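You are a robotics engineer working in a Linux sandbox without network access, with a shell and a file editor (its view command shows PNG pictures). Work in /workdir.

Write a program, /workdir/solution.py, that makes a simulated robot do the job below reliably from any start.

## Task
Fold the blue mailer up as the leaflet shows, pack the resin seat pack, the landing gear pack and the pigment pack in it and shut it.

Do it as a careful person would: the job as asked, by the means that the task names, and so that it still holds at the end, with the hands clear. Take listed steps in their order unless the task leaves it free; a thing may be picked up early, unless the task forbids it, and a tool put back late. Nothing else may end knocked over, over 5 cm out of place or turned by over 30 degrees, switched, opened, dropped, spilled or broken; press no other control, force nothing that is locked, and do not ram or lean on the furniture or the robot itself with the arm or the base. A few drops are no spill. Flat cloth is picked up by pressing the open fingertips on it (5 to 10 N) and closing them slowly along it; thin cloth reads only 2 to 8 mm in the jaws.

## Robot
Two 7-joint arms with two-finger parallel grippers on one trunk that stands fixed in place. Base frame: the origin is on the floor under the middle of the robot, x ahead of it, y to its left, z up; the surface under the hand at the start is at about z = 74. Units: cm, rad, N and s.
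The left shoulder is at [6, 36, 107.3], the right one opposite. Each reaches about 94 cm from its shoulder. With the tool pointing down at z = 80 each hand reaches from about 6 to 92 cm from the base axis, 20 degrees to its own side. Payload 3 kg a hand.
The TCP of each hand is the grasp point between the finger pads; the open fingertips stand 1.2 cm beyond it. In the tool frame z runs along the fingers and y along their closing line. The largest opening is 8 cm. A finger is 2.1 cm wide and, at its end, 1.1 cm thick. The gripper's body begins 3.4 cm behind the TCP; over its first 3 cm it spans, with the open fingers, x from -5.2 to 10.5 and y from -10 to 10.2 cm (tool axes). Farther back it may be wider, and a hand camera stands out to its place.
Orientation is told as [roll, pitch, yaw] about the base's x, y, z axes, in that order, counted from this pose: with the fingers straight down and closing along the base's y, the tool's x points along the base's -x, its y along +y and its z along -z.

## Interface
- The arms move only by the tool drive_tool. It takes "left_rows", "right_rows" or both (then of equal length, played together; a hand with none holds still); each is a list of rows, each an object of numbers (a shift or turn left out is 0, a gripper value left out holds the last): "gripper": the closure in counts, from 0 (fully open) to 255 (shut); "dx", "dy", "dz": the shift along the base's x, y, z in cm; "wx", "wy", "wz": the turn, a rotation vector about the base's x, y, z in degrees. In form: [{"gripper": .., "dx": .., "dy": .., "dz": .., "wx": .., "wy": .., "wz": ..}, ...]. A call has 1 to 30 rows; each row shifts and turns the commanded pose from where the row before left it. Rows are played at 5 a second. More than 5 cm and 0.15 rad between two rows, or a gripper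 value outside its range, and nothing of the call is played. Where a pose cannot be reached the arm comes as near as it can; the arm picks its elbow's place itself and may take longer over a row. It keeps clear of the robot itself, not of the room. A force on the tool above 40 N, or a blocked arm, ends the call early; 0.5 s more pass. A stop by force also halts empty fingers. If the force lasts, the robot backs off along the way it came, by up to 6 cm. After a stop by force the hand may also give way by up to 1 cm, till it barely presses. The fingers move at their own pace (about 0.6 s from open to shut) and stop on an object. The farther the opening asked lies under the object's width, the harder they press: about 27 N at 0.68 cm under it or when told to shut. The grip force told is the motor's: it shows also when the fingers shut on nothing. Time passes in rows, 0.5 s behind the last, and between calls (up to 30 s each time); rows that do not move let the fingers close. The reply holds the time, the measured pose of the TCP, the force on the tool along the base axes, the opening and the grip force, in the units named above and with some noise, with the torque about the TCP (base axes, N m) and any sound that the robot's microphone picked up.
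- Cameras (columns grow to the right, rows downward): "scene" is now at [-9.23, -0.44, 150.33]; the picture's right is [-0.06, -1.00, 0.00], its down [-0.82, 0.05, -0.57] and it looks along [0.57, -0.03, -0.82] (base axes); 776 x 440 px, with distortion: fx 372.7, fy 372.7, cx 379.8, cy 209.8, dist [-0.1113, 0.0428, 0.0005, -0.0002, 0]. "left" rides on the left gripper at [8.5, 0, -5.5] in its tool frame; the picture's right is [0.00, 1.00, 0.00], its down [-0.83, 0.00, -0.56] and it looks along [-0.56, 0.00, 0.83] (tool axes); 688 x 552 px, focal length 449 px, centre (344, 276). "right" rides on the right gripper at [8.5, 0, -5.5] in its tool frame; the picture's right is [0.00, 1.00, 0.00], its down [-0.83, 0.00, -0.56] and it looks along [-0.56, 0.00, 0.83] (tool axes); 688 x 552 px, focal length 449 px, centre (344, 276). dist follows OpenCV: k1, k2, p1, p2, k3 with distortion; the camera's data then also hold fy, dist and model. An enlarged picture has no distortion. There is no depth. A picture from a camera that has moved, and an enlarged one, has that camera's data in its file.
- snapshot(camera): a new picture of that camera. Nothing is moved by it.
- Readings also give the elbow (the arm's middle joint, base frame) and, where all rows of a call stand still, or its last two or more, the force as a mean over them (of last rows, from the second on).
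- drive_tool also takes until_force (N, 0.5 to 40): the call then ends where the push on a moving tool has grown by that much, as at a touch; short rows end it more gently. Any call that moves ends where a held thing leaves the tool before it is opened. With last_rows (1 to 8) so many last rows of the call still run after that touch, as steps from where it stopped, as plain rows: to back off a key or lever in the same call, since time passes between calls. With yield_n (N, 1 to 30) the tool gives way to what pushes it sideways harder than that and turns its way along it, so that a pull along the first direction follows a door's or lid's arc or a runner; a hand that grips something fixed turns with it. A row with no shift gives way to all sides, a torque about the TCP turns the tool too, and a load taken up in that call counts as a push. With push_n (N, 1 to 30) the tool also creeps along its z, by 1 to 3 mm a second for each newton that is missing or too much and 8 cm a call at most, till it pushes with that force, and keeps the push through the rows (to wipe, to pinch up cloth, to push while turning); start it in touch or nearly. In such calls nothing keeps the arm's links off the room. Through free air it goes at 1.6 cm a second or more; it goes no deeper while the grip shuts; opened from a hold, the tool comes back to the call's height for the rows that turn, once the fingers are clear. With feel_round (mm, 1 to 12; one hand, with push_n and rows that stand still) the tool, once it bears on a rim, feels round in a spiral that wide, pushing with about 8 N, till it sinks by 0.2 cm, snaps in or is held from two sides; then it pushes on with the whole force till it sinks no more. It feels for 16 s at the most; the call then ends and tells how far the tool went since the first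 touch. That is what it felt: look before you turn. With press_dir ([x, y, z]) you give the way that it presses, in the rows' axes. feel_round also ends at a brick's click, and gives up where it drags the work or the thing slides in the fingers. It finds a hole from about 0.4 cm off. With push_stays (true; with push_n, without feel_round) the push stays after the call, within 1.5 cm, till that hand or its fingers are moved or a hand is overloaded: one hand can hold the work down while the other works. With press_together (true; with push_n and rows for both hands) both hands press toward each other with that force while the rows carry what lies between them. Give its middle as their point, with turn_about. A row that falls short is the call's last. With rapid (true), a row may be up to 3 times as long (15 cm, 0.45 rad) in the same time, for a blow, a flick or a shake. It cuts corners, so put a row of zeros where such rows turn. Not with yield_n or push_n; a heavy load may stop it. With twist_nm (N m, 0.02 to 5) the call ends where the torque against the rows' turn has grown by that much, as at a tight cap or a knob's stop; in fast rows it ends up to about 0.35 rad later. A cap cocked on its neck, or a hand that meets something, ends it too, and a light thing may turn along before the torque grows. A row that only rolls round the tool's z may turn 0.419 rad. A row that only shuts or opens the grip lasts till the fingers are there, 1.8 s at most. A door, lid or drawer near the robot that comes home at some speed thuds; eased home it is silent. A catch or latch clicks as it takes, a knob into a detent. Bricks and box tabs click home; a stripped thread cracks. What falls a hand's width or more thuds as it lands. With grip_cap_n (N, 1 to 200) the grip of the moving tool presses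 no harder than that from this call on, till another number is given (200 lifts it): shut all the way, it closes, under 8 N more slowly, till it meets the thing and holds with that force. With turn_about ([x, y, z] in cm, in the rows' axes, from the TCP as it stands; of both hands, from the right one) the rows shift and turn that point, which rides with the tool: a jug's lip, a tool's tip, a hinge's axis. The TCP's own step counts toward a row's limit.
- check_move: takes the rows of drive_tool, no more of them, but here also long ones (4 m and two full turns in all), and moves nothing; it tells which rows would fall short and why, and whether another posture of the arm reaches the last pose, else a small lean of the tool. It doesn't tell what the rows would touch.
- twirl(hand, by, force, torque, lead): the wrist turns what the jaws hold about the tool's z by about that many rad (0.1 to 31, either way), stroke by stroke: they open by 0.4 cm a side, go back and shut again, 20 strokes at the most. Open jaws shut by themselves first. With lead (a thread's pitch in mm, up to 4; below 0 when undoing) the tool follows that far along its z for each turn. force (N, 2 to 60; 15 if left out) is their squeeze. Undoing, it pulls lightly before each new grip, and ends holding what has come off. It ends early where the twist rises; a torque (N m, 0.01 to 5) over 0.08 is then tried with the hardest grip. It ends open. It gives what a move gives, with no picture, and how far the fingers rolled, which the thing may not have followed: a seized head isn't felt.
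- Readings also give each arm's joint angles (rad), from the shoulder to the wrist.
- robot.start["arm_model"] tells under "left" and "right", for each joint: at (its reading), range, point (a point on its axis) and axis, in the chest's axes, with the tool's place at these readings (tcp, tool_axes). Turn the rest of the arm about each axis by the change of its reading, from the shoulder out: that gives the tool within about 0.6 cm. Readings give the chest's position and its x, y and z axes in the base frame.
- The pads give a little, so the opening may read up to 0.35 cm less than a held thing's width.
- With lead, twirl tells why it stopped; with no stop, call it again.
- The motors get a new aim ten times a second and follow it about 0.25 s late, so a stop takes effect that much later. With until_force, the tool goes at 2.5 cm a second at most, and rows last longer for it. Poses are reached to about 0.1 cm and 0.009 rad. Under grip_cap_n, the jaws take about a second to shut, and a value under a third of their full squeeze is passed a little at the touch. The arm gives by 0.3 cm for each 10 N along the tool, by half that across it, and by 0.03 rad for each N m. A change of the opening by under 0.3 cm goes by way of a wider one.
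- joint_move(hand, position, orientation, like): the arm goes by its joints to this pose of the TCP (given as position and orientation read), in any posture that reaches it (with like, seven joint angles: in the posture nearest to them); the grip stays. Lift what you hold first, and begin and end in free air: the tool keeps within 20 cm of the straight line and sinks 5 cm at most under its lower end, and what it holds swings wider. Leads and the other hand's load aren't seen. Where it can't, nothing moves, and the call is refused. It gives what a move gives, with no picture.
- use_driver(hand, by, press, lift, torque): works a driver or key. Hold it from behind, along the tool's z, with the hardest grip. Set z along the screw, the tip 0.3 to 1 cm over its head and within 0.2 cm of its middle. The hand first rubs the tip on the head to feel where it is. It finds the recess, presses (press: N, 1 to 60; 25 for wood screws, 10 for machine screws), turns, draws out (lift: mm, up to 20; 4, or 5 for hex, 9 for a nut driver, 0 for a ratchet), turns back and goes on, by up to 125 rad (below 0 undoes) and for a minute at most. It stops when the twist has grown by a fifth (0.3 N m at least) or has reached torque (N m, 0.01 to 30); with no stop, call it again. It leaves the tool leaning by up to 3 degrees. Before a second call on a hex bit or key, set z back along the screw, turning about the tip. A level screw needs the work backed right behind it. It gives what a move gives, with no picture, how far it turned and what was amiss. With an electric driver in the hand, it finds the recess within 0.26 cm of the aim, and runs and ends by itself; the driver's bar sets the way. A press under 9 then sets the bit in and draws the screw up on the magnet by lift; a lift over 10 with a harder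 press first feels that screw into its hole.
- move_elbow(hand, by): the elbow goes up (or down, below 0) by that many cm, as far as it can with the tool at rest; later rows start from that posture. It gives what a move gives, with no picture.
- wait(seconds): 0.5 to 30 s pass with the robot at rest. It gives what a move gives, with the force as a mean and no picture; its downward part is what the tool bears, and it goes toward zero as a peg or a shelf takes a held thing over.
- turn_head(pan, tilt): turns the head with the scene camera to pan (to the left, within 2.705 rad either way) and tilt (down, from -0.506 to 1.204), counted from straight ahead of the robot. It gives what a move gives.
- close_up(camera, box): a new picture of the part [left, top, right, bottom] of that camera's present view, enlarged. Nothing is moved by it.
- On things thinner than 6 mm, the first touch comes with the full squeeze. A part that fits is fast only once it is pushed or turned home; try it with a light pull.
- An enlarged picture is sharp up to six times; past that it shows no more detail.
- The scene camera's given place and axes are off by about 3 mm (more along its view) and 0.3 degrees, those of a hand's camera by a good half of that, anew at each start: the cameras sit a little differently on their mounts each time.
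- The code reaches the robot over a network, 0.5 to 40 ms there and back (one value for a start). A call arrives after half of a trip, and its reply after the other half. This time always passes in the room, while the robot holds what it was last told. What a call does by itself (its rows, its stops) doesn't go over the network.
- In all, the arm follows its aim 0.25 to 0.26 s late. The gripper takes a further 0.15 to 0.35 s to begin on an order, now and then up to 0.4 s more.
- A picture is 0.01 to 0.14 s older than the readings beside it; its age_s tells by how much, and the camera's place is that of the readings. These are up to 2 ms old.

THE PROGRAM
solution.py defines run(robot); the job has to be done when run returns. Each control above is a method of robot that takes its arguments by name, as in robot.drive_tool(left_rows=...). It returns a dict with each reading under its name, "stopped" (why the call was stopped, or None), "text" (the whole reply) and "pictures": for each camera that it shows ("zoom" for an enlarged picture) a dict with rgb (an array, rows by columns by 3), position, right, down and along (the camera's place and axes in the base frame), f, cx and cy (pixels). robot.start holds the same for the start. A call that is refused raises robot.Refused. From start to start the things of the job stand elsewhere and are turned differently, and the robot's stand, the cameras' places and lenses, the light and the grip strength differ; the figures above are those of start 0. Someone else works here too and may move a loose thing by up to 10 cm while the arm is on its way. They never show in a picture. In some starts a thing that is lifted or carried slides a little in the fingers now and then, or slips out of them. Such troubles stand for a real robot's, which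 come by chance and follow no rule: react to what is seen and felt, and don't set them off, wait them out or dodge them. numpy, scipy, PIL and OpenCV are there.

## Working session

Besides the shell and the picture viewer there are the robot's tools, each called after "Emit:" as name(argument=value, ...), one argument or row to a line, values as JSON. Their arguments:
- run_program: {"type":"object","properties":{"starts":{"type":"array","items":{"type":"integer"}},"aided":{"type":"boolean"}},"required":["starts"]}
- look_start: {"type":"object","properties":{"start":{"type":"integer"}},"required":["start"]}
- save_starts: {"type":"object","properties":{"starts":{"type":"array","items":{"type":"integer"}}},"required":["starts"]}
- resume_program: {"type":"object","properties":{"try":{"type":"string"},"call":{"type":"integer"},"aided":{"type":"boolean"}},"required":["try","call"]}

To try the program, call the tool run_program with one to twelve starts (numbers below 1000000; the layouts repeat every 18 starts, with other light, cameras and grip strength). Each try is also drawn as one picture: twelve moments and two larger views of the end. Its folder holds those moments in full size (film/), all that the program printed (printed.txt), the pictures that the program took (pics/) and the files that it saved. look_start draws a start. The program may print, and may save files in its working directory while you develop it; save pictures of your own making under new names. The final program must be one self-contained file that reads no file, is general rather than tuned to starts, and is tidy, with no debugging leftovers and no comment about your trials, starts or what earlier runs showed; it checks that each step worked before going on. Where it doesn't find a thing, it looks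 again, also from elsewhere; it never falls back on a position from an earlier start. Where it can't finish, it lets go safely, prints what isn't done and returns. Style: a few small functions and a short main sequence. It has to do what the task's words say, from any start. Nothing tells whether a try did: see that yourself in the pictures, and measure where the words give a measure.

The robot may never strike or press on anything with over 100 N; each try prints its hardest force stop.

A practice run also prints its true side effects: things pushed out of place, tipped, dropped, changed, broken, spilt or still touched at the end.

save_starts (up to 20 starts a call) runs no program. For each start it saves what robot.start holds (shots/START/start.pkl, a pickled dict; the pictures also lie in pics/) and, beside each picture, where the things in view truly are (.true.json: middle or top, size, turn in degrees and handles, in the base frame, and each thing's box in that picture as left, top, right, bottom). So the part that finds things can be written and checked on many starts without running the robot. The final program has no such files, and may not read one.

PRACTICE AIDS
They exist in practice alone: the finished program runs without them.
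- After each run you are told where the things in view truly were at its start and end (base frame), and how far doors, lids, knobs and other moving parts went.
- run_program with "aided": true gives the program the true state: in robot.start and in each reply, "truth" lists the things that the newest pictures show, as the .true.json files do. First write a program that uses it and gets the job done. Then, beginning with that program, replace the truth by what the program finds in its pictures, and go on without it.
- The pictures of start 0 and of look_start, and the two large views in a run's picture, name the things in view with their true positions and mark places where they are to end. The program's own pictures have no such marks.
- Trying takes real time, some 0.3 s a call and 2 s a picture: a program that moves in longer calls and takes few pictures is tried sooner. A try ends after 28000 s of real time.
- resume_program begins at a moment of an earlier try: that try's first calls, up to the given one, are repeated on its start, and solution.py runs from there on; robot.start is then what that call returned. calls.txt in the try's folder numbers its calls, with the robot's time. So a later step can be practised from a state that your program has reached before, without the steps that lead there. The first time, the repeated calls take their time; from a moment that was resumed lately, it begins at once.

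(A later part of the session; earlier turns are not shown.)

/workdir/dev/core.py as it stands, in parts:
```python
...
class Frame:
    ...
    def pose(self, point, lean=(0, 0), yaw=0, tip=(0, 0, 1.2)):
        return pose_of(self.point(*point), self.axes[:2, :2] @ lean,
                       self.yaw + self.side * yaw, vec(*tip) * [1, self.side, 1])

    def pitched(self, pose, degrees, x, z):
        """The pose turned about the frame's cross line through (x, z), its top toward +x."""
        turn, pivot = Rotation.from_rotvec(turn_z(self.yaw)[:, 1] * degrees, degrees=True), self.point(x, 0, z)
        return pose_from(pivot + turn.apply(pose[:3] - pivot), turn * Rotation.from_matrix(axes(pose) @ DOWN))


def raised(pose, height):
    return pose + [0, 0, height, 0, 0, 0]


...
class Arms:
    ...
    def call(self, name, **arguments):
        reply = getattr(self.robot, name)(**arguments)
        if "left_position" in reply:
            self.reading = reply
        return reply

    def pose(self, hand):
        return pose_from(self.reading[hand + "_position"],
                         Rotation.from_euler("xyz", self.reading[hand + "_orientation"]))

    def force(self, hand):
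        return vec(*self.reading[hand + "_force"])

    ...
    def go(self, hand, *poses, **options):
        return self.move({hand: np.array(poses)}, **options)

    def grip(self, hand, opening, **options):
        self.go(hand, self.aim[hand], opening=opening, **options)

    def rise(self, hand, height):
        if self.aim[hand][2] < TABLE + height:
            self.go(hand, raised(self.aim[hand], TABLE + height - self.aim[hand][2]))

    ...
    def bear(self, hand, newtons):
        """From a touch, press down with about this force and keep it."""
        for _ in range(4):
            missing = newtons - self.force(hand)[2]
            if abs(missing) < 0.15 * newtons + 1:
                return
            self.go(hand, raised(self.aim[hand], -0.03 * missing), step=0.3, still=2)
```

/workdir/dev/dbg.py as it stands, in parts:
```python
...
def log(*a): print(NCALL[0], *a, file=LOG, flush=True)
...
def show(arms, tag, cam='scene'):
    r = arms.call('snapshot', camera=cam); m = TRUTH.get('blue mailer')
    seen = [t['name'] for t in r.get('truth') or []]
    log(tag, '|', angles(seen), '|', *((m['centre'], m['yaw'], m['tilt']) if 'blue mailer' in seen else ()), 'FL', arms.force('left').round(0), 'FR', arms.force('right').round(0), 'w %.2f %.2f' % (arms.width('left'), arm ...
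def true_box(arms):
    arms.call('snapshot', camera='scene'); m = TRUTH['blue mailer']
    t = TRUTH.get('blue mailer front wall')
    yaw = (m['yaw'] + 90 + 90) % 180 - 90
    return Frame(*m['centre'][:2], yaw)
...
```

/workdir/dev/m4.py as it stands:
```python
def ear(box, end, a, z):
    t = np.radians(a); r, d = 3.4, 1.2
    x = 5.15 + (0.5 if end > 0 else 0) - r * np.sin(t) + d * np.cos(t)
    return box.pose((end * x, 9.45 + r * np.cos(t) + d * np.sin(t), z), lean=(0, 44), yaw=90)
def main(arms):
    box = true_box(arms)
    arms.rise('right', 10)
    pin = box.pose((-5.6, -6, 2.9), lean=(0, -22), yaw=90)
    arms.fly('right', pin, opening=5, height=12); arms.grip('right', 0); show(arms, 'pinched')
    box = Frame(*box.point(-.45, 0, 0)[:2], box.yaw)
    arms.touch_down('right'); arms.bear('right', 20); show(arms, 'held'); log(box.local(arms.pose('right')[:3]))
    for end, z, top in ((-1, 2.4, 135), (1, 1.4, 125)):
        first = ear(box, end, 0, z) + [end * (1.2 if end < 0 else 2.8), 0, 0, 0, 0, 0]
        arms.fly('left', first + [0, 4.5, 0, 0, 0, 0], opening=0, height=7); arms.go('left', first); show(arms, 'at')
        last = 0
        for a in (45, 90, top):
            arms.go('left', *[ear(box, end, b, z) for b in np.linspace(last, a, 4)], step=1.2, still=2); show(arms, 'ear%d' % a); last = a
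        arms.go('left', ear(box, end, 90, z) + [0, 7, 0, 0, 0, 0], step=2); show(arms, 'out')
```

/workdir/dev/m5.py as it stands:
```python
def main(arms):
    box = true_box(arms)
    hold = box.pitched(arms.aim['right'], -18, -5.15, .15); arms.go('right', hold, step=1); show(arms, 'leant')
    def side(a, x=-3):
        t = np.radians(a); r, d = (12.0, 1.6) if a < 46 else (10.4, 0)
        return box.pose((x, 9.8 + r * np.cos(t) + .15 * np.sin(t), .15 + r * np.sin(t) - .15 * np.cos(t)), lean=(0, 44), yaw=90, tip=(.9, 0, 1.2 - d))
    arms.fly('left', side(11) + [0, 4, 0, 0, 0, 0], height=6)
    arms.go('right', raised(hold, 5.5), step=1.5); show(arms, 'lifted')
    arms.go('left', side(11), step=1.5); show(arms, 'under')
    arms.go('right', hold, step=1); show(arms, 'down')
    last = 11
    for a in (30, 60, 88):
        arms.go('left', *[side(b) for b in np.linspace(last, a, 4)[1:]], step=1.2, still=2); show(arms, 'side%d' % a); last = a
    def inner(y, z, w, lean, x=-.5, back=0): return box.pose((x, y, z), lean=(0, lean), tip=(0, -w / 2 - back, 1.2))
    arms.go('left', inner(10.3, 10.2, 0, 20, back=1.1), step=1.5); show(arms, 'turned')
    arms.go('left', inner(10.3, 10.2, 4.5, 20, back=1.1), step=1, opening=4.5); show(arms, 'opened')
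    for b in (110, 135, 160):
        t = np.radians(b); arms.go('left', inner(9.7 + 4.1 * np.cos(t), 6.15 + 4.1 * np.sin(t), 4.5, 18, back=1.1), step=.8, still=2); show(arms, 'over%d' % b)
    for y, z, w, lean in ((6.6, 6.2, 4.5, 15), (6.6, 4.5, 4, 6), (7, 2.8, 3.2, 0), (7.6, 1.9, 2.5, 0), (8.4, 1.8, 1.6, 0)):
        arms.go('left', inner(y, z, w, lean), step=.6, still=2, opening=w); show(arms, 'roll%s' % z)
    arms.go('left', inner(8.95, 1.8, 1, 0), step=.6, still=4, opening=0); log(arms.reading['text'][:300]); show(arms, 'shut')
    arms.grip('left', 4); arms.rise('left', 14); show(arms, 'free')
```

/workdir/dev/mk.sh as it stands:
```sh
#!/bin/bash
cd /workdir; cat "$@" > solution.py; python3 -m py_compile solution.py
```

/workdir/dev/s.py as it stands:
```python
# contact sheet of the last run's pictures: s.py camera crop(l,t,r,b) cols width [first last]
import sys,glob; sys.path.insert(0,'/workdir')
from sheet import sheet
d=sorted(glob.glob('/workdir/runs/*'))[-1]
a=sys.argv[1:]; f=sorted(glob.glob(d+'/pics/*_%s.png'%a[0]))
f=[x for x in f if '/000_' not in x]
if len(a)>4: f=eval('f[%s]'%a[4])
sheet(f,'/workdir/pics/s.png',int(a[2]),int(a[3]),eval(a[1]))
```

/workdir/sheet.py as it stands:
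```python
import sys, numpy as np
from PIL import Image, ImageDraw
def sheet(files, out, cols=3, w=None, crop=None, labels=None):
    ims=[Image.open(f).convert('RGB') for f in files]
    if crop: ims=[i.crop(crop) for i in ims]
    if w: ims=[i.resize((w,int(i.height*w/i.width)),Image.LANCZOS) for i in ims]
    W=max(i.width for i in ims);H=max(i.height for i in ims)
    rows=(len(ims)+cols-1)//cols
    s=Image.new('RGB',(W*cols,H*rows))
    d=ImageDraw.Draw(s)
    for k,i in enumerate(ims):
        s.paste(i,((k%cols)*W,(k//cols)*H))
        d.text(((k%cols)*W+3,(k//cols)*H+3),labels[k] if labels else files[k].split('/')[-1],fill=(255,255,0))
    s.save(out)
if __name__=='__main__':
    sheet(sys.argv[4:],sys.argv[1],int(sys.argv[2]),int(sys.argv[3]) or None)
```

Emit:
resume_program(
  try="026_start13",
  call=123,
  aided=true,
)

```text
start 13: the program ran to its end; ended at 149 s after 4 calls; force stops 1, the hardest at 40 N; side effects: mailer front is still touched; mailer right front ear is still touched; picture: runs/028_start13/film.png
truly, at the start (base frame, cm): blue mailer middle [53.3, 16.5, 74.1], turned -83.0 degrees; resin seat pack middle [51.8, -32.4, 75.2], turned 169.0 degrees; blue mailer inside top [53.7, 16.5, 74.3], turned -83.0 degrees; landing gear pack middle [52.7, -25.3, 75.2], turned 172.0 degrees; pigment pack middle [53.7, -18.2, 75.2], turned 175.0 degrees; spares tray middle [52.7, -25.3, 74.4], turned 172.0 degrees; blue mailer left outer wall middle [51.7, 29.1, 74.1], turned to -0.0 degrees (shut 90.0, open 0.0); blue mailer front wall middle [45.4, 15.4, 74.1], turned to 0.0 degrees (shut 90.0, open 0.0); blue mailer left front ear middle [44.0, 27.1, 74.1], turned to -0.0 degrees (shut 90.0, open 0.0);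 blue mailer left wall top middle [51.3, 32.3, 74.1], turned to -0.0 degrees (shut 90.0, open 0.0); blue mailer left back ear middle [59.7, 29.1, 74.1], turned to 0.0 degrees (shut 90.0, open 0.0); blue mailer back wall middle [61.3, 17.5, 74.1], turned to -0.0 degrees (shut 90.0, open 0.0); blue mailer left inner wall middle [50.9, 35.5, 74.1], turned to -0.0 degrees (shut 90.0, open 0.0); blue mailer right inner wall middle [55.8, -2.5, 74.1], turned to -0.0 degrees (shut 90.0, open 0.0); blue mailer right front ear middle [47.0, 3.8, 74.1], turned to -0.0 degrees (shut 90.0, open 0.0); blue mailer right outer wall middle [55.0, 3.8, 74.1], turned to -0.0 degrees (shut 90.0, open 0.0)
truly, at the end (base frame, cm): blue mailer middle [45.7, 15.6, 74.2], turned -89.0 degrees; resin seat pack middle [51.8, -32.4, 75.2], turned 169.0 degrees; blue mailer inside top [46.1, 15.6, 74.3], turned -89.0 degrees; landing gear pack middle [52.7, -25.3, 75.2], turned 172.0 degrees; blue mailer right front ear middle [39.4, 3.8, 76.6], turned to -14.1 degrees (shut 90.0, open 0.0); blue mailer front wall middle [39.6, 15.4, 76.9], turned to 71.7 degrees (shut 90.0, open 0.0); blue mailer left inner wall middle [45.3, 34.7, 74.2], turned to 0.1 degrees (shut 90.0, open 0.0); blue mailer right outer wall middle [45.9, 2.8, 74.2], turned to 0.9 degrees (shut 90.0, open 0.0); blue mailer left wall top middle [45.4, 31.5, 74.2], turned to 0.1 degrees (shut 90.0, open 0.0); blue mailer left outer wall middle [45.4, 28.3, 74.2], turned to 0.0 degrees (shut 90.0, open 0.0); blue mailer back wall middle [51.8, 15.7, 76.9], turned to 71.3 degrees (shut 90.0, open 0.0); blue mailer left front ear middle [41.4, 25.9, 77.4], turned to 66.3 degrees (shut 90.0, open 0.0); blue mailer left back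 ear middle [49.7, 26.3, 77.4], turned to 57.7 degrees (shut 90.0, open 0.0); blue mailer right lid wing middle [54.2, 4.9, 84.5], turned to 0.0 degrees (shut 90.0, open 0.0); blue mailer lid middle [54.0, 15.7, 84.5], turned to 3.4 degrees (shut 90.0, open 0.0); blue mailer left lid wing middle [52.9, 26.3, 84.8], turned to 27.5 degrees (shut 90.0, open 0.0)
truly, parts that move: blue mailer left outer wall turns from 90 (shut) to 0 (open) degrees: -0 at the start, -0.6 to -0 on the way, 0 at the end; blue mailer front wall turns from 90 (shut) to 0 (open) degrees: 0 at the start, 0 to 89.8 on the way, 71.7 at the end; blue mailer left front ear turns from 90 (shut) to 0 (open) degrees: -0 at the start, -0 to 66.4 on the way, 66.3 at the end; blue mailer left wall top turns from 90 (shut) to 0 (open) degrees: -0 at the start, -0 to 0.1 on the way, 0.1 at the end; blue mailer left back ear turns from 90 (shut) to 0 (open) degrees: 0 at the start, 0 to 57.7 on the way, 57.7 at the end; blue mailer back wall turns from 90 (shut) to 0 (open) degrees: -0 at the start, -0 to 71.4 on the way, 71.3 at the end; blue mailer left inner wall turns from 90 (shut) to 0 (open) degrees: -0 at the start, -0 to 0.1 on the way, 0.1 at the end; blue mailer right inner wall turns from 90 (shut) to 0 (open) degrees: -0 at the start, -0 to -0 on the way, -0 at the end
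```

```bash
cd /workdir; d=$(ls -d runs/*|tail -1); cat $d/log.txt; tail -1 $d/calls.txt; python3 dev/s.py scene "(200,120,440,300)" 5 280 2:
```

```text
3 leant | B=71 F=71 Lbe=58 Lfe=66 Lw=28 Rfe=-14 lid=3 | [45.7, 15.6, 74.2] -89.0 0 FL [-2.  1. -0.] FR [ 1. -1. 14.] w 0.01 0.27
4 FAILED a move was stopped: stopped in row 6 (left hand): the force on the tool passed its limit at 40 N (the readings are from after the stop); the commanded pose is now the measured one
4 ["left joints allow a turn about the tool's z of: [4.014, -1.92]", 'stops so far: 1, the hardest at 40 N', 'stopped in row 6 (left hand): the force on the tool passed its limit at 40 N (the readings are from after the stop); the commanded pose is now the measured one'] [-0.318, 0.45, -0.056, 2.478, 1.038, 0.888, 0.244] [0.894, 0.616, 0.072, 2.377, 0.178, -0.335, -0.888] [42.89 41.32 75.59 -0.05 44.29 89.94] [ 39.61   8.92  77.32 -16.93 -21.64  94.49] [ 0.4 -1.5  1.2] [ 0.5 -0.4  1.4]
127 148.7 s drive_tool
```

```bash
cd /workdir; sed -i 's/side(11)/side(14.5)/g; s/last = 11/last = 14.5/; s/raised(hold, 5.5)/raised(hold, 6.2)/' dev/m5.py; dev/mk.sh dev/core.py dev/dbg.py dev/m5.py
```

```text
(no output)
```

Emit:
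resume_program(
  try="026_start13",
  call=123,
  aided=true,
)

```text
start 13: the program ran to its end; ended at 182 s after 41 calls; force stops 0; side effects: mailer front is still touched; mailer right front ear is still touched; picture: runs/029_start13/film.png
truly, at the start (base frame, cm): blue mailer middle [53.3, 16.5, 74.1], turned -83.0 degrees; resin seat pack middle [51.8, -32.4, 75.2], turned 169.0 degrees; blue mailer inside top [53.7, 16.5, 74.3], turned -83.0 degrees; landing gear pack middle [52.7, -25.3, 75.2], turned 172.0 degrees; pigment pack middle [53.7, -18.2, 75.2], turned 175.0 degrees; spares tray middle [52.7, -25.3, 74.4], turned 172.0 degrees; blue mailer left outer wall middle [51.7, 29.1, 74.1], turned to -0.0 degrees (shut 90.0, open 0.0); blue mailer front wall middle [45.4, 15.4, 74.1], turned to 0.0 degrees (shut 90.0, open 0.0); blue mailer left front ear middle [44.0, 27.1, 74.1], turned to -0.0 degrees (shut 90.0, open 0.0); blue mailer left wall top middle [51.3, 32.3, 74.1], turned to -0.0 degrees (shut 90.0, open 0.0); blue mailer left back ear middle [59.7, 29.1, 74.1], turned to 0.0 degrees (shut 90.0, open 0.0); blue mailer back wall middle [61.3, 17.5, 74.1], turned to -0.0 degrees (shut 90.0, open 0.0); blue mailer left inner wall middle [50.9, 35.5, 74.1], turned to -0.0 degrees (shut 90.0, open 0.0); blue mailer right inner wall middle [55.8, -2.5, 74.1], turned to -0.0 degrees (shut 90.0, open 0.0); blue mailer right front ear middle [47.0, 3.8, 74.1], turned to -0.0 degrees (shut 90.0, open 0.0); blue mailer right outer wall middle [55.0, 3.8, 74.1], turned to -0.0 degrees (shut 90.0, open 0.0)
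truly, at the end (base frame, cm): blue mailer middle [45.7, 15.9, 74.2], turned -89.0 degrees; resin seat pack middle [51.8, -32.4, 75.2], turned 169.0 degrees; blue mailer inside top [46.1, 15.9, 74.3], turned -89.0 degrees; landing gear pack middle [52.7, -25.3, 75.2], turned 172.0 degrees; pigment pack middle [53.7, -18.2, 75.2], turned 175.0 degrees; blue mailer right front ear middle [39.5, 4.1, 76.6], turned to -10.3 degrees (shut 90.0, open 0.0); blue mailer front wall middle [39.6, 15.8, 76.9], turned to 71.5 degrees (shut 90.0, open 0.0); blue mailer left inner wall middle [45.4, 27.2, 80.9], turned to 65.0 degrees (shut 90.0, open 0.0); blue mailer right outer wall middle [45.9, 3.2, 74.2], turned to 0.9 degrees (shut 90.0, open 0.0); blue mailer left wall top middle [45.3, 29.5, 79.0], turned to 31.2 degrees (shut 90.0, open 0.0); blue mailer left lid wing middle [54.2, 26.7, 84.4], turned to 27.5 degrees (shut 90.0, open 0.0); blue mailer left front ear middle [41.4, 26.0, 77.5], turned to 71.6 degrees (shut 90.0, open 0.0); blue mailer left back ear middle [50.0, 26.4, 77.6], turned to 66.2 degrees (shut 90.0, open 0.0); blue mailer left outer wall middle [45.4, 27.6, 76.4], turned to 49.9 degrees (shut 90.0, open 0.0); blue mailer lid middle [55.4, 16.1, 84.0], turned to 3.5 degrees (shut 90.0, open 0.0); blue mailer back wall middle [52.1, 16.1, 76.8], turned to 63.3 degrees (shut 90.0, open 0.0)
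truly, parts that move: blue mailer left outer wall turns from 90 (shut) to 0 (open) degrees: -0 at the start, -0.6 to 96 on the way, 49.9 at the end; blue mailer front wall turns from 90 (shut) to 0 (open) degrees: 0 at the start, 0 to 89.8 on the way, 71.5 at the end; blue mailer left front ear turns from 90 (shut) to 0 (open) degrees: -0 at the start, -0 to 108.3 on the way, 71.6 at the end; blue mailer left wall top turns from 90 (shut) to 0 (open) degrees: -0 at the start, -0 to 62.1 on the way, 31.2 at the end; blue mailer left back ear turns from 90 (shut) to 0 (open) degrees: 0 at the start, 0 to 103 on the way, 66.2 at the end; blue mailer back wall turns from 90 (shut) to 0 (open) degrees: -0 at the start, -0 to 71.4 on the way, 63.3 at the end; blue mailer left inner wall turns from 90 (shut) to 0 (open) degrees: -0 at the start, -0 to 115.4 on the way, 65 at the end; blue mailer right inner wall turns from 90 (shut) to 0 (open) degrees: -0 at the start, -0 to -0 on the way, -0 at the end
```

```bash
cd /workdir; d=$(ls -d runs/*|tail -1); cat $d/log.txt; tail -1 $d/calls.txt; python3 dev/s.py scene "(200,120,440,300)" 5 280 2:
```

```text
3 leant | B=71 F=71 Lbe=58 Lfe=66 Lw=28 Rfe=-14 lid=3 | [45.7, 15.6, 74.2] -89.0 0 FL [-2.  1. -0.] FR [ 0. -2. 15.] w 0.01 0.27
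6 lifted | B=71 F=53 Lbe=58 Lfe=66 Rfe=-14 lid=3 | [45.1, 15.7, 77.9] -89.0 19 FL [ 0. -0. -1.] FR [ 0. -0. -0.] w 0.01 0.27
8 under | B=71 F=53 Lbe=58 Lfe=66 Rfe=-14 lid=3 | [45.1, 15.7, 77.9] -89.0 19 FL [ 0.  1. -1.] FR [-0. -0. -0.] w 0.01 0.27
10 down | B=70 F=72 Lbe=58 Lfe=66 Li=5 Lo=11 Lt=6 Rfe=-13 lid=3 | [45.7, 15.8, 74.3] -90.0 1 FL [ 0.  0. -1.] FR [-3. -1. 18.] w 0.01 0.27
12 side30 | B=70 F=72 Lbe=58 Lfe=66 Li=9 Lo=22 Lt=10 Lw=28 Rfe=-13 | [45.7, 15.8, 74.3] -90.0 1 FL [ 1.  0. -1.] FR [-3. -2. 18.] w 0.01 0.27
14 side60 | B=64 F=72 Lbe=69 Lfe=74 Li=8 Lo=54 Lt=9 Lw=28 Rfe=-13 | [45.7, 15.9, 74.2] -89.0 1 FL [-0.  0. -0.] FR [-3. -2. 18.] w 0.01 0.27
16 side88 | B=63 F=72 Lbe=86 Lfe=87 Li=7 Lo=84 Lt=8 Lw=28 Rfe=-13 lid=3 | [45.7, 15.9, 74.2] -89.0 0 FL [1. 1. 0.] FR [-3. -1. 17.] w 0.01 0.27
18 turned | B=63 F=71 Lbe=87 Lfe=88 Li=6 Lo=85 Lt=6 Rfe=-13 lid=3 | [45.7, 15.9, 74.2] -89.0 0 FL [-0.  1.  0.] FR [-2. -0. 19.] w 0.01 0.27
20 opened | B=63 F=71 Lbe=88 Lfe=88 Li=6 Lo=87 Lt=6 Lw=28 Rfe=-13 lid=3 | [45.7, 15.9, 74.2] -89.0 0 FL [0. 0. 1.] FR [-2. -1. 16.] w 4.48 0.27
22 over110 | B=63 F=72 Lbe=94 Lfe=97 Li=10 Lo=92 Lt=12 Rfe=-12 lid=3 | [45.7, 15.9, 74.2] -89.0 1 FL [1. 2. 1.] FR [-2. -0. 18.] w 4.46 0.27
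24 over135 | B=63 F=71 Lbe=103 Lfe=108 Li=13 Lo=96 Lt=26 Rfe=-13 lid=3 | [45.6, 15.9, 74.2] -88.0 0 FL [2. 2. 0.] FR [-2. -0. 18.] w 4.50 0.27
26 over160 | B=63 F=71 Lbe=100 Lfe=105 Li=15 Lo=94 Lt=52 Rfe=-12 lid=3 | [45.7, 15.9, 74.2] -89.0 0 FL [-1.  2.  1.] FR [-1.  1. 17.] w 4.51 0.27
28 roll6.2 | B=63 F=72 Lbe=101 Lfe=106 Li=33 Lo=94 Lt=56 Rfe=-12 lid=3 | [45.7, 15.9, 74.2] -89.0 0 FL [1. 2. 3.] FR [ 1. -1. 16.] w 4.51 0.27
30 roll4.5 | B=63 F=71 Lbe=94 Lfe=97 Li=58 Lo=90 Lt=62 Rfe=-12 lid=4 | [45.7, 15.9, 74.1] -89.0 0 FL [ 0. -0.  3.] FR [-2. -2. 17.] w 4.01 0.27
32 roll2.8 | B=63 F=71 Lbe=93 Lfe=94 Li=91 Lo=90 Lt=53 Rfe=-11 lid=4 | [45.7, 15.9, 74.1] -89.0 0 FL [-0.  3.  6.] FR [ 0. -1. 15.] w 3.29 0.27
34 roll1.9 | B=63 F=72 Lbe=91 Lfe=91 Li=106 Lo=90 Lt=48 Rfe=-11 lid=4 | [45.7, 15.9, 74.1] -89.0 0 FL [ 2.  2. 10.] FR [-2. -1. 19.] w 2.76 0.27
36 roll1.8 | B=63 F=72 Lbe=89 Lfe=89 Li=113 Lo=90 Lt=47 Rfe=-11 lid=4 | [45.7, 15.9, 74.1] -89.0 0 FL [1. 0. 7.] FR [ 1. -2. 16.] w 2.22 0.27
37 time: 179.2
left_position: [45.42, 24.86, 77.36]
left_orientation: [-0.009, -0.001, 0.009]
left_force: [-1.0, -3.4, 8.1]
left_mean force: [-0.45, -4.2, 8.3]
left_ft_torque: [-0.27, -0.15, 0.26]
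left_width: 1.97
left_gripper_force: 27.1
left_joint angles: [0.436, 0.33, -0.106, 2.651, 0.267, 0.162, 0.
38 shut | B=63 F=72 Lbe=90 Lfe=89 Li=115 Lo=90 Lt=48 Rfe=-10 lid=4 | [45.7, 15.9, 74.1] -89.0 0 FL [-1. -3.  8.] FR [-3.  1. 20.] w 1.97 0.27
41 free | B=63 F=72 Lbe=66 Lfe=72 Li=65 Lo=50 Lt=31 Rfe=-10 lid=4 | [45.7, 15.9, 74.2] -89.0 0 FL [-0. -0. -0.] FR [-1.  0. 15.] w 3.98 0.27
164 181.9 s snapshot
```

```bash
cd /workdir; grep -n "" runs/029*/calls.txt | sed -n '138,142p'; cat > dev/m6.py <<'E'
def main(arms):
    box = true_box(arms)
    hold = box.pitched(arms.aim['right'], 19, -5.15, .15); arms.go('right', hold, step=1); arms.bear('right', 18); show(arms, 'upright')
    def inner(y, z, w, lean, x=-.5, back=0): return box.pose((x, y, z), lean=(0, lean), tip=(0, -w / 2 - back, 1.2))
    arms.go('left', inner(10.3, 10.2, 0, 20, back=1.1), step=1.5); show(arms, 'turned')
    arms.go('left', inner(10.3, 10.2, 4.5, 20, back=1.1), step=1, opening=4.5); show(arms, 'opened')
    for b in (110, 135, 160):
        t = np.radians(b); arms.go('left', inner(9.7 + 4.1 * np.cos(t), 6.15 + 4.1 * np.sin(t), 4.5, 18, back=1.1), step=.8, still=2); show(arms, 'over%d' % b)
    for y, z, w, lean in ((6.6, 6.2, 4.5, 15), (6.6, 4.5, 4, 6), (7, 2.8, 3.2, 0), (7.6, 1.9, 2.5, 0), (8.4, 1.8, 1.6, 0)):
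        arms.go('left', inner(y, z, w, lean), step=.6, still=2, opening=w); show(arms, 'roll%s' % z)
    arms.go('left', inner(8.95, 1.8, 1, 0), step=.6, still=4, opening=0); log([l for l in arms.reading['text'].split('\n') if not l.startswith(('left_','right_','time','chest','head','truth'))]); show(arms, 'shut')
    arms.grip('left', 4); arms.rise('left', 14); show(arms, 'free')
E
dev/mk.sh dev/core.py dev/dbg.py dev/m6.py
```

```text
138:138 159.5 s drive_tool
139:139 159.5 s snapshot
140:140 163.2 s drive_tool
141:141 163.2 s snapshot
142:142 164.4 s drive_tool
```

Emit:
resume_program(
  try="029_start13",
  call=139,
  aided=true,
)

```text
start 13: the program ran to its end; ended at 183 s after 28 calls; force stops 0; side effects: mailer front is still touched; mailer right front ear is still touched; picture: runs/030_start13/film.png
truly, at the start (base frame, cm): blue mailer middle [53.3, 16.5, 74.1], turned -83.0 degrees; resin seat pack middle [51.8, -32.4, 75.2], turned 169.0 degrees; blue mailer inside top [53.7, 16.5, 74.3], turned -83.0 degrees; landing gear pack middle [52.7, -25.3, 75.2], turned 172.0 degrees; pigment pack middle [53.7, -18.2, 75.2], turned 175.0 degrees; spares tray middle [52.7, -25.3, 74.4], turned 172.0 degrees; blue mailer left outer wall middle [51.7, 29.1, 74.1], turned to -0.0 degrees (shut 90.0, open 0.0); blue mailer front wall middle [45.4, 15.4, 74.1], turned to 0.0 degrees (shut 90.0, open 0.0); blue mailer left front ear middle [44.0, 27.1, 74.1], turned to -0.0 degrees (shut 90.0, open 0.0); blue mailer left wall top middle [51.3, 32.3, 74.1], turned to -0.0 degrees (shut 90.0, open 0.0); blue mailer left back ear middle [59.7, 29.1, 74.1], turned to 0.0 degrees (shut 90.0, open 0.0); blue mailer back wall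 middle [61.3, 17.5, 74.1], turned to -0.0 degrees (shut 90.0, open 0.0); blue mailer left inner wall middle [50.9, 35.5, 74.1], turned to -0.0 degrees (shut 90.0, open 0.0); blue mailer right inner wall middle [55.8, -2.5, 74.1], turned to -0.0 degrees (shut 90.0, open 0.0); blue mailer right front ear middle [47.0, 3.8, 74.1], turned to -0.0 degrees (shut 90.0, open 0.0); blue mailer right outer wall middle [55.0, 3.8, 74.1], turned to -0.0 degrees (shut 90.0, open 0.0)
truly, at the end (base frame, cm): blue mailer middle [45.7, 15.9, 74.2], turned -89.0 degrees; resin seat pack middle [51.8, -32.4, 75.2], turned 169.0 degrees; blue mailer inside top [46.1, 16.0, 74.3], turned -89.0 degrees; landing gear pack middle [52.7, -25.3, 75.2], turned 172.0 degrees; pigment pack middle [53.7, -18.2, 75.2], turned 175.0 degrees; blue mailer right front ear middle [40.4, 4.1, 76.9], turned to -10.9 degrees (shut 90.0, open 0.0); blue mailer front wall middle [40.6, 15.8, 77.1], turned to 90.8 degrees (shut 90.0, open 0.0); blue mailer left inner wall middle [45.5, 27.2, 80.7], turned to 66.7 degrees (shut 90.0, open 0.0); blue mailer right outer wall middle [45.9, 3.2, 74.2], turned to 0.9 degrees (shut 90.0, open 0.0); blue mailer left wall top middle [45.4, 29.6, 79.0], turned to 34.6 degrees (shut 90.0, open 0.0); blue mailer left front ear middle [42.6, 25.5, 76.9], turned to 86.7 degrees (shut 90.0, open 0.0); blue mailer left back ear middle [50.0, 26.4, 77.6], turned to 65.8 degrees (shut 90.0, open 0.0); blue mailer left outer wall middle [45.5, 27.7, 76.4], turned to 48.9 degrees (shut 90.0, open 0.0); blue mailer back wall middle [52.1, 16.1, 76.8], turned to 63.8 degrees (shut 90.0, open 0.0); blue mailer lid middle [55.3, 16.1, 84.0], turned to 3.5 degrees (shut 90.0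, open 0.0); blue mailer tuck flap middle [58.2, 16.1, 91.0], turned to 1.0 degrees (shut 90.0, open 0.0)
truly, parts that move: blue mailer left outer wall turns from 90 (shut) to 0 (open) degrees: -0 at the start, -0.6 to 90.5 on the way, 48.9 at the end; blue mailer front wall turns from 90 (shut) to 0 (open) degrees: 0 at the start, 0 to 90.8 on the way, 90.8 at the end; blue mailer left front ear turns from 90 (shut) to 0 (open) degrees: -0 at the start, -0 to 90.1 on the way, 86.7 at the end; blue mailer left wall top turns from 90 (shut) to 0 (open) degrees: -0 at the start, -0 to 68.1 on the way, 34.6 at the end; blue mailer left back ear turns from 90 (shut) to 0 (open) degrees: 0 at the start, 0 to 94.2 on the way, 65.8 at the end; blue mailer back wall turns from 90 (shut) to 0 (open) degrees: -0 at the start, -0 to 71.4 on the way, 63.8 at the end; blue mailer left inner wall turns from 90 (shut) to 0 (open) degrees: -0 at the start, -0 to 124.2 on the way, 66.7 at the end; blue mailer right inner wall turns from 90 (shut) to 0 (open) degrees: -0 at the start, -0 to -0 on the way, -0 at the end
```

```bash
cd /workdir; d=$(ls -d runs/*|tail -1); cat $d/log.txt | cut -c1-400; tail -1 $d/calls.txt; python3 dev/s.py scene "(200,120,440,300)" 5 280 2:
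```

```text
3 upright | B=63 F=91 Lbe=87 Lfe=89 Li=6 Lo=85 Lt=6 Lw=28 Rfe=-13 | [45.7, 15.9, 74.2] -89.0 0 FL [1. 1. 0.] FR [-2.  2. 19.] w 0.01 0.27
5 turned | B=63 F=91 Lbe=86 Lfe=89 Li=5 Lo=84 Lt=6 Rfe=-12 lid=3 | [45.7, 15.8, 74.2] -89.0 0 FL [0. 0. 1.] FR [-1.  2. 18.] w 0.01 0.27
7 opened | B=63 F=91 Lbe=87 Lfe=89 Li=5 Lo=85 Lt=5 Lw=28 Rfe=-12 | [45.8, 15.8, 74.2] -89.0 0 FL [0. 0. 1.] FR [-2.  2. 18.] w 4.49 0.27
9 over110 | B=63 F=91 Lbe=90 Lfe=90 Li=10 Lo=90 Lt=12 Lw=28 Rfe=-12 lid=3 | [45.8, 15.8, 74.2] -89.0 1 FL [ 0.  2. -2.] FR [ 0. -1. 18.] w 4.41 0.27
11 over135 | B=63 F=91 Lbe=91 Lfe=90 Li=13 Lo=90 Lt=33 Rfe=-12 lid=3 | [45.8, 15.8, 74.2] -90.0 0 FL [-0.  2.  1.] FR [-1.  0. 19.] w 4.46 0.27
13 over160 | B=63 F=90 Lbe=92 Lfe=90 Li=27 Lo=90 Lt=46 Rfe=-12 lid=3 | [45.8, 15.8, 74.2] -90.0 0 FL [1. 2. 2.] FR [ 1.  0. 15.] w 4.44 0.27
15 roll6.2 | B=63 F=90 Lbe=94 Lfe=90 Li=30 Lo=90 Lt=61 Rfe=-12 lid=4 | [45.8, 15.8, 74.1] -90.0 0 FL [-0.  1.  2.] FR [ 1.  1. 17.] w 4.45 0.27
17 roll4.5 | B=63 F=90 Lbe=90 Lfe=89 Li=57 Lo=88 Lt=68 Rfe=-12 lid=4 | [45.8, 15.8, 74.1] -90.0 0 FL [-2. -0.  3.] FR [-1.  0. 19.] w 3.95 0.27
19 roll2.8 | B=63 F=90 Lbe=88 Lfe=89 Li=86 Lo=88 Lt=62 Rfe=-12 lid=4 | [45.8, 15.8, 74.2] -89.0 0 FL [-1. -2.  1.] FR [-1.  0. 18.] w 3.22 0.27
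21 roll1.9 | B=63 F=90 Lbe=89 Lfe=89 Li=101 Lo=89 Lt=58 Rfe=-12 lid=4 | [45.8, 15.8, 74.1] -89.0 0 FL [-0. -4.  5.] FR [ 1.  1. 16.] w 2.57 0.27
23 roll1.8 | B=63 F=91 Lbe=89 Lfe=89 Li=110 Lo=89 Lt=55 Rfe=-11 lid=4 | [45.7, 15.9, 74.2] -89.0 0 FL [-1. -8.  3.] FR [ 1.  4. 16.] w 2.00 0.27
24 ["left joints allow a turn about the tool's z of: [4.712, -2.618]"]
25 shut | B=64 F=91 Lbe=90 Lfe=90 Li=124 Lo=90 Lt=47 Rfe=-11 lid=4 | [45.7, 15.9, 74.1] -89.0 0 FL [-1. -6.  2.] FR [ 2.  7. 14.] w 1.43 0.27
28 free | B=64 F=91 Lbe=66 Lfe=87 Li=67 Lo=49 Lt=35 Rfe=-11 lid=4 | [45.7, 15.9, 74.2] -89.0 0 FL [-0.  0.  0.] FR [ 2.  2. 17.] w 3.94 0.27
167 182.7 s snapshot
```

```bash
cd /workdir; cat >> dev/dbg.py <<'E'
def said(arms): log([l for l in arms.reading['text'].split('\n') if not l.startswith(('left','right','time','chest','head','truth'))])
E
cat > dev/m7.py <<'E'
def main(arms):
    box = true_box(arms)
    for k in range(4):
        arms.go('left', raised(arms.aim['left'], -.35), step=.2, still=2); said(arms); show(arms, 'down%.2f' % (arms.pose('left')[2] - 75.2))
        if arms.force('left')[2] > 24: break
    arms.grip('left', 4); arms.rise('left', 14); show(arms, 'free')
E
dev/mk.sh dev/core.py dev/dbg.py dev/m7.py
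```

```text
(no output)
```

Emit:
resume_program(
  try="030_start13",
  call=164,
  aided=true,
)

```text
start 13: the program ran to its end; ended at 186 s after 10 calls; force stops 0; side effects: mailer front is still touched; mailer right front ear is still touched; picture: runs/031_start13/film.png
truly, at the start (base frame, cm): blue mailer middle [53.3, 16.5, 74.1], turned -83.0 degrees; resin seat pack middle [51.8, -32.4, 75.2], turned 169.0 degrees; blue mailer inside top [53.7, 16.5, 74.3], turned -83.0 degrees; landing gear pack middle [52.7, -25.3, 75.2], turned 172.0 degrees; pigment pack middle [53.7, -18.2, 75.2], turned 175.0 degrees; spares tray middle [52.7, -25.3, 74.4], turned 172.0 degrees; blue mailer left outer wall middle [51.7, 29.1, 74.1], turned to -0.0 degrees (shut 90.0, open 0.0); blue mailer front wall middle [45.4, 15.4, 74.1], turned to 0.0 degrees (shut 90.0, open 0.0); blue mailer left front ear middle [44.0, 27.1, 74.1], turned to -0.0 degrees (shut 90.0, open 0.0); blue mailer left wall top middle [51.3, 32.3, 74.1], turned to -0.0 degrees (shut 90.0, open 0.0); blue mailer left back ear middle [59.7, 29.1, 74.1], turned to 0.0 degrees (shut 90.0, open 0.0); blue mailer back wall middle [61.3, 17.5, 74.1], turned to -0.0 degrees (shut 90.0, open 0.0); blue mailer left inner wall middle [50.9, 35.5, 74.1], turned to -0.0 degrees (shut 90.0, open 0.0); blue mailer right inner wall middle [55.8, -2.5, 74.1], turned to -0.0 degrees (shut 90.0, open 0.0); blue mailer right front ear middle [47.0, 3.8, 74.1], turned to -0.0 degrees (shut 90.0, open 0.0); blue mailer right outer wall middle [55.0, 3.8, 74.1], turned to -0.0 degrees (shut 90.0, open 0.0)
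truly, at the end (base frame, cm): blue mailer middle [45.7, 15.9, 74.2], turned -89.0 degrees; resin seat pack middle [51.8, -32.4, 75.2], turned 169.0 degrees; blue mailer inside top [46.1, 15.9, 74.3], turned -89.0 degrees; landing gear pack middle [52.7, -25.3, 75.2], turned 172.0 degrees; pigment pack middle [53.7, -18.2, 75.2], turned 175.0 degrees; blue mailer right front ear middle [40.4, 4.1, 76.9], turned to -10.5 degrees (shut 90.0, open 0.0); blue mailer front wall middle [40.6, 15.8, 77.1], turned to 90.8 degrees (shut 90.0, open 0.0); blue mailer left inner wall middle [45.5, 27.1, 80.5], turned to 70.7 degrees (shut 90.0, open 0.0); blue mailer right outer wall middle [45.9, 3.2, 74.2], turned to 0.9 degrees (shut 90.0, open 0.0); blue mailer left lid wing middle [54.2, 26.6, 84.5], turned to 27.5 degrees (shut 90.0, open 0.0); blue mailer left wall top middle [45.5, 29.6, 79.0], turned to 34.6 degrees (shut 90.0, open 0.0); blue mailer left front ear middle [42.7, 25.5, 76.9], turned to 86.8 degrees (shut 90.0, open 0.0); blue mailer left back ear middle [50.0, 26.4, 77.6], turned to 66.1 degrees (shut 90.0, open 0.0); blue mailer left outer wall middle [45.5, 27.7, 76.4], turned to 49.0 degrees (shut 90.0, open 0.0); blue mailer back wall middle [52.1, 16.0, 76.8], turned to 64.2 degrees (shut 90.0, open 0.0); blue mailer lid middle [55.3, 16.1, 84.0], turned to 3.5 degrees (shut 90.0, open 0.0)
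truly, parts that move: blue mailer left outer wall turns from 90 (shut) to 0 (open) degrees: -0 at the start, -0 to 90.5 on the way, 49 at the end; blue mailer front wall turns from 90 (shut) to 0 (open) degrees: 0 at the start, 0 to 90.9 on the way, 90.8 at the end; blue mailer left front ear turns from 90 (shut) to 0 (open) degrees: -0 at the start, -0 to 90.1 on the way, 86.8 at the end; blue mailer left wall top turns from 90 (shut) to 0 (open) degrees: -0 at the start, -0 to 68.1 on the way, 34.6 at the end; blue mailer left back ear turns from 90 (shut) to 0 (open) degrees: 0 at the start, 0 to 94.2 on the way, 66.1 at the end; blue mailer back wall turns from 90 (shut) to 0 (open) degrees: -0 at the start, -0 to 64.2 on the way, 64.2 at the end; blue mailer left inner wall turns from 90 (shut) to 0 (open) degrees: -0 at the start, -0 to 124.2 on the way, 70.7 at the end; blue mailer right inner wall turns from 90 (shut) to 0 (open) degrees: -0 at the start, -0 to -0 on the way, -0 at the end
```

```bash
cd /workdir; d=$(ls -d runs/*|tail -1); cat $d/log.txt | cut -c1-400; tail -1 $d/calls.txt; python3 dev/s.py scene "(230,150,410,290)" 3 420 2:
```

```text
2 []
3 down1.98 | B=64 F=91 Lbe=90 Lfe=90 Li=123 Lo=90 Lt=42 Lw=28 Rfe=-11 lid=4 | [45.7, 16.0, 74.1] -89.0 0 FL [ -5. -10.  19.] FR [ 1.  6. 16.] w 1.78 0.27
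4 []
5 down1.99 | B=64 F=91 Lbe=89 Lfe=90 Li=122 Lo=90 Lt=42 Lw=28 Rfe=-11 lid=4 | [45.7, 16.0, 74.1] -89.0 0 FL [ -2. -10.  20.] FR [ 2.  8. 15.] w 1.90 0.27
6 []
7 down1.98 | B=64 F=91 Lbe=89 Lfe=90 Li=121 Lo=90 Lt=43 Lw=28 Rfe=-10 lid=4 | [45.7, 16.0, 74.1] -89.0 0 FL [-8. -8. 30.] FR [ 3.  6. 14.] w 1.92 0.27
10 free | B=64 F=91 Lbe=66 Lfe=87 Li=71 Lo=49 Lt=35 Lw=28 Rfe=-10 lid=4 | [45.7, 15.9, 74.2] -89.0 0 FL [ 1.  2. -1.] FR [ 2.  2. 16.] w 4.01 0.27
174 186.3 s snapshot
```

```bash
cd /workdir; cat > dev/m7.py <<'E'
def main(arms):
    box = true_box(arms)
    def inner(y, z, w, lean, x=-.5, back=0): return box.pose((x, y, z), lean=(0, lean), tip=(0, -w / 2 - back, 1.2))
    for y, z, w, lean in ((7.7, 7.2, 2.6, 8), (7.75, 6.3, 2.6, 4), (7.75, 5.6, 2.6, 0), (7.75, 4.8, 2.6, 0), (8.2, 3.6, 1.9, 0), (8.2, 2.5, 1.9, 0), (8.2, 1.6, 1.9, 0)):
        arms.go('left', inner(y, z, w, lean), step=.6, still=2, opening=w); said(arms); show(arms, 'roll%s' % z)
    arms.go('left', inner(8.95, 1.5, 1, 0), step=.6, still=4, opening=0); said(arms); show(arms, 'shut')
    arms.grip('left', 4); arms.rise('left', 14); show(arms, 'free')
E
dev/mk.sh dev/core.py dev/dbg.py dev/m7.py
```

```text
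(no output)
```

Emit:
resume_program(
  try="030_start13",
  call=152,
  aided=true,
)

```text
start 13: the program ran to its end; ended at 177 s after 8 calls; force stops 1, the hardest at 42 N; side effects: mailer front is still touched; mailer right front ear is still touched; mailer left roll is still touched; mailer left inner is still touched; picture: runs/032_start13/film.png
truly, at the start (base frame, cm): blue mailer middle [53.3, 16.5, 74.1], turned -83.0 degrees; resin seat pack middle [51.8, -32.4, 75.2], turned 169.0 degrees; blue mailer inside top [53.7, 16.5, 74.3], turned -83.0 degrees; landing gear pack middle [52.7, -25.3, 75.2], turned 172.0 degrees; pigment pack middle [53.7, -18.2, 75.2], turned 175.0 degrees; spares tray middle [52.7, -25.3, 74.4], turned 172.0 degrees; blue mailer left outer wall middle [51.7, 29.1, 74.1], turned to -0.0 degrees (shut 90.0, open 0.0); blue mailer front wall middle [45.4, 15.4, 74.1], turned to 0.0 degrees (shut 90.0, open 0.0); blue mailer left front ear middle [44.0, 27.1, 74.1], turned to -0.0 degrees (shut 90.0, open 0.0); blue mailer left wall top middle [51.3, 32.3, 74.1], turned to -0.0 degrees (shut 90.0, open 0.0); blue mailer left back ear middle [59.7, 29.1, 74.1], turned to 0.0 degrees (shut 90.0, open 0.0); blue mailer back wall middle [61.3, 17.5, 74.1], turned to -0.0 degrees (shut 90.0, open 0.0); blue mailer left inner wall middle [50.9, 35.5, 74.1], turned to -0.0 degrees (shut 90.0, open 0.0); blue mailer right inner wall middle [55.8, -2.5, 74.1], turned to -0.0 degrees (shut 90.0, open 0.0); blue mailer right front ear middle [47.0, 3.8, 74.1], turned to -0.0 degrees (shut 90.0, open 0.0); blue mailer right outer wall middle [55.0, 3.8, 74.1], turned to -0.0 degrees (shut 90.0, open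 0.0)
truly, at the end (base frame, cm): blue mailer middle [46.0, 15.7, 74.1], turned -90.0 degrees; resin seat pack middle [51.8, -32.4, 75.2], turned 169.0 degrees; blue mailer inside top [46.4, 15.7, 74.3], turned -90.0 degrees; landing gear pack middle [52.7, -25.3, 75.2], turned 172.0 degrees; pigment pack middle [53.7, -18.2, 75.2], turned 175.0 degrees; blue mailer left wall top middle [45.9, 26.1, 80.0], turned to 76.3 degrees (shut 90.0, open 0.0); blue mailer left inner wall middle [45.9, 23.0, 80.0], turned to 24.2 degrees (shut 90.0, open 0.0); blue mailer left outer wall middle [45.9, 26.0, 77.0], turned to 81.7 degrees (shut 90.0, open 0.0); blue mailer left front ear middle [43.0, 25.3, 76.9], turned to 88.8 degrees (shut 90.0, open 0.0); blue mailer right front ear middle [40.4, 4.0, 76.9], turned to -11.2 degrees (shut 90.0, open 0.0); blue mailer left back ear middle [50.3, 25.4, 77.6], turned to 85.4 degrees (shut 90.0, open 0.0); blue mailer front wall middle [40.8, 15.7, 77.0], turned to 90.3 degrees (shut 90.0, open 0.0); blue mailer right outer wall middle [46.0, 3.0, 74.2], turned to 0.9 degrees (shut 90.0, open 0.0); blue mailer left lid wing middle [54.8, 26.3, 84.3], turned to 27.5 degrees (shut 90.0, open 0.0); blue mailer back wall middle [52.4, 15.8, 76.8], turned to 63.2 degrees (shut 90.0, open 0.0); blue mailer lid middle [55.7, 15.8, 83.9], turned to 3.5 degrees (shut 90.0, open 0.0)
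truly, parts that move: blue mailer left outer wall turns from 90 (shut) to 0 (open) degrees: -0 at the start, -0 to 90.5 on the way, 81.7 at the end; blue mailer front wall turns from 90 (shut) to 0 (open) degrees: 0 at the start, 0 to 90.6 on the way, 90.3 at the end; blue mailer left front ear turns from 90 (shut) to 0 (open) degrees: -0 at the start, -0 to 90.1 on the way, 88.8 at the end; blue mailer left wall top turns from 90 (shut) to 0 (open) degrees: -0 at the start, -0 to 76.3 on the way, 76.3 at the end; blue mailer left back ear turns from 90 (shut) to 0 (open) degrees: 0 at the start, 0 to 92 on the way, 85.4 at the end; blue mailer back wall turns from 90 (shut) to 0 (open) degrees: -0 at the start, -0 to 63.2 on the way, 63.2 at the end; blue mailer left inner wall turns from 90 (shut) to 0 (open) degrees: -0 at the start, -0 to 26.6 on the way, 24.2 at the end; blue mailer right inner wall turns from 90 (shut) to 0 (open) degrees: -0 at the start, -0 to -0 on the way, -0 at the end
```

```bash
cd /workdir; d=$(ls -d runs/*|tail -1); cat $d/log.txt | cut -c1-400; tail -1 $d/calls.txt; python3 dev/s.py scene "(230,150,410,290)" 3 420 2:
```

```text
2 []
3 roll7.2 | B=63 F=90 Lbe=86 Lfe=89 Li=23 Lo=84 Lt=57 Lw=28 Rfe=-12 lid=4 | [45.8, 15.8, 74.2] -90.0 0 FL [-1.  0.  2.] FR [ 0.  0. 17.] w 2.57 0.27
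4 []
5 roll6.3 | B=63 F=90 Lbe=85 Lfe=89 Li=22 Lo=82 Lt=74 Lw=28 Rfe=-11 lid=4 | [45.8, 15.8, 74.1] -90.0 0 FL [-2. -0.  5.] FR [ 1.  1. 16.] w 2.57 0.27
6 []
7 roll5.6 | B=63 F=90 Lbe=85 Lfe=89 Li=25 Lo=82 Lt=76 Lw=28 Rfe=-11 lid=4 | [45.8, 15.8, 74.1] -90.0 0 FL [-2. -0. 16.] FR [-0.  0. 17.] w 2.57 0.27
8 FAILED a move was stopped: stopped in row 4 (left hand): the force on the tool passed its limit at 42 N (the readings are from after the stop); the commanded pose is now the measured one
8 ["left joints allow a turn about the tool's z of: [4.712, -2.618]", 'stops so far: 1, the hardest at 42 N', 'stopped in row 4 (left hand): the force on the tool passed its limit at 42 N (the readings are from after the stop); the commanded pose is now the measured one'] [0.396, 0.187, -0.106, 2.681, 0.035, 0.272, 0.258] [0.384, 0.644, 0.468, 2.274, 0.003, 0.033, -0.845] [45.56 24.68 81.41 -0.23 
160 176.7 s drive_tool
```

```bash
cd /workdir
cat > dev/m7.py <<'E'
def main(arms):
    box = true_box(arms)
    def front(a):
        t=np.radians(a); y=-7; ly=np.interp(a,[0,50,130],[0,-5,-20]); lx=np.interp(a,[90,130,160],[-35,-30,-20])
        return box.pose((-5.15-4.4*np.cos(t)-.15*np.sin(t),y,.15+4.4*np.sin(t)-.15*np.cos(t)),lean=(lx,ly),yaw=90,tip=(0,4,1.2))
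    def sweep(a, b): arms.go('right', *[front(c) for c in np.linspace(a, b, 8)], step=1.2, still=2)
    sweep(140, 146); show(arms, 'on'); arms.call('wait', seconds=30); show(arms, 'waited')
    sweep(146, 55); show(arms, 'off'); arms.call('wait', seconds=10); show(arms, 'off later')
    for k in range(4): sweep(55, 146); sweep(146, 55)
    show(arms, 'cycled')
    for top in (152, 158, 164):
        sweep(55, top); show(arms, 'on%d' % top); sweep(top, 55); show(arms, 'off')
E
dev/mk.sh dev/core.py dev/dbg.py dev/m7.py
```

```text
(no output)
```

Emit:
resume_program(
  try="024_start13",
  call=58,
  aided=true,
)

```text
start 13: the program ran to its end; ended at 158 s after 30 calls; force stops 0; side effects: mailer is still touched; mailer left back ear is still touched; picture: runs/033_start13/film.png
truly, at the start (base frame, cm): blue mailer middle [53.3, 16.5, 74.1], turned -83.0 degrees; resin seat pack middle [51.8, -32.4, 75.2], turned 169.0 degrees; blue mailer inside top [53.7, 16.5, 74.3], turned -83.0 degrees; landing gear pack middle [52.7, -25.3, 75.2], turned 172.0 degrees; pigment pack middle [53.7, -18.2, 75.2], turned 175.0 degrees; spares tray middle [52.7, -25.3, 74.4], turned 172.0 degrees; blue mailer left outer wall middle [51.7, 29.1, 74.1], turned to -0.0 degrees (shut 90.0, open 0.0); blue mailer front wall middle [45.4, 15.4, 74.1], turned to 0.0 degrees (shut 90.0, open 0.0); blue mailer left front ear middle [44.0, 27.1, 74.1], turned to -0.0 degrees (shut 90.0, open 0.0); blue mailer left wall top middle [51.3, 32.3, 74.1], turned to -0.0 degrees (shut 90.0, open 0.0); blue mailer left back ear middle [59.7, 29.1, 74.1], turned to 0.0 degrees (shut 90.0, open 0.0); blue mailer back wall middle [61.3, 17.5, 74.1], turned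 to -0.0 degrees (shut 90.0, open 0.0); blue mailer left inner wall middle [50.9, 35.5, 74.1], turned to -0.0 degrees (shut 90.0, open 0.0); blue mailer right inner wall middle [55.8, -2.5, 74.1], turned to -0.0 degrees (shut 90.0, open 0.0); blue mailer right front ear middle [47.0, 3.8, 74.1], turned to -0.0 degrees (shut 90.0, open 0.0); blue mailer right outer wall middle [55.0, 3.8, 74.1], turned to -0.0 degrees (shut 90.0, open 0.0)
truly, at the end (base frame, cm): blue mailer middle [47.3, 15.2, 74.1], turned -83.0 degrees; blue mailer inside top [47.7, 15.3, 74.3], turned -83.0 degrees; blue mailer right front ear middle [42.9, 2.9, 76.9], turned to -9.5 degrees (shut 90.0, open 0.0); blue mailer back wall middle [55.1, 16.1, 75.3], turned to 23.1 degrees (shut 90.0, open 0.0); blue mailer front wall middle [41.9, 14.6, 77.0], turned to 85.2 degrees (shut 90.0, open 0.0); blue mailer left outer wall middle [45.8, 27.9, 74.2], turned to 0.4 degrees (shut 90.0, open 0.0); blue mailer left back ear middle [53.6, 27.8, 75.2], turned to -2.1 degrees (shut 90.0, open 0.0); blue mailer right outer wall middle [48.8, 2.6, 74.2], turned to 0.4 degrees (shut 90.0, open 0.0); blue mailer left front ear middle [40.2, 26.2, 76.9], turned to -9.5 degrees (shut 90.0, open 0.0); blue mailer left wall top middle [45.4, 31.1, 74.2], turned to -0.1 degrees (shut 90.0, open 0.0); blue mailer right wall top middle [49.1, -0.7, 74.2], turned to 0.0 degrees (shut 90.0, open 0.0); blue mailer lid middle [62.3, 17.0, 78.4], turned to -0.2 degrees (shut 90.0, open 0.0); blue mailer left lid wing middle [61.0, 27.7, 78.4], turned to 0.0 degrees (shut 90.0, open 0.0); blue mailer right inner wall middle [49.5, -3.8, 74.2], turned to 0.0 degrees (shut 90.0, open 0.0); blue mailer left inner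 wall middle [45.1, 34.2, 74.2], turned to -0.0 degrees (shut 90.0, open 0.0); blue mailer right back ear middle [56.3, 4.5, 75.2], turned to 0.0 degrees (shut 90.0, open 0.0)
truly, parts that move: blue mailer left outer wall turns from 90 (shut) to 0 (open) degrees: -0 at the start, -0.1 to 1.3 on the way, 0.4 at the end; blue mailer front wall turns from 90 (shut) to 0 (open) degrees: 0 at the start, -7.6 to 145.8 on the way, 85.2 at the end; blue mailer left front ear turns from 90 (shut) to 0 (open) degrees: -0 at the start, -24.4 to 0.2 on the way, -9.5 at the end; blue mailer left wall top turns from 90 (shut) to 0 (open) degrees: -0 at the start, -0.1 to -0 on the way, -0.1 at the end; blue mailer left back ear turns from 90 (shut) to 0 (open) degrees: 0 at the start, -3.2 to 0 on the way, -2.1 at the end; blue mailer back wall turns from 90 (shut) to 0 (open) degrees: -0 at the start, -0.1 to 85.4 on the way, 23.1 at the end; blue mailer left inner wall turns from 90 (shut) to 0 (open) degrees: -0 at the start, -0 to -0 on the way, -0 at the end; blue mailer right inner wall turns from 90 (shut) to 0 (open) degrees: -0 at the start, -0 to 0.1 on the way, 0 at the end
```

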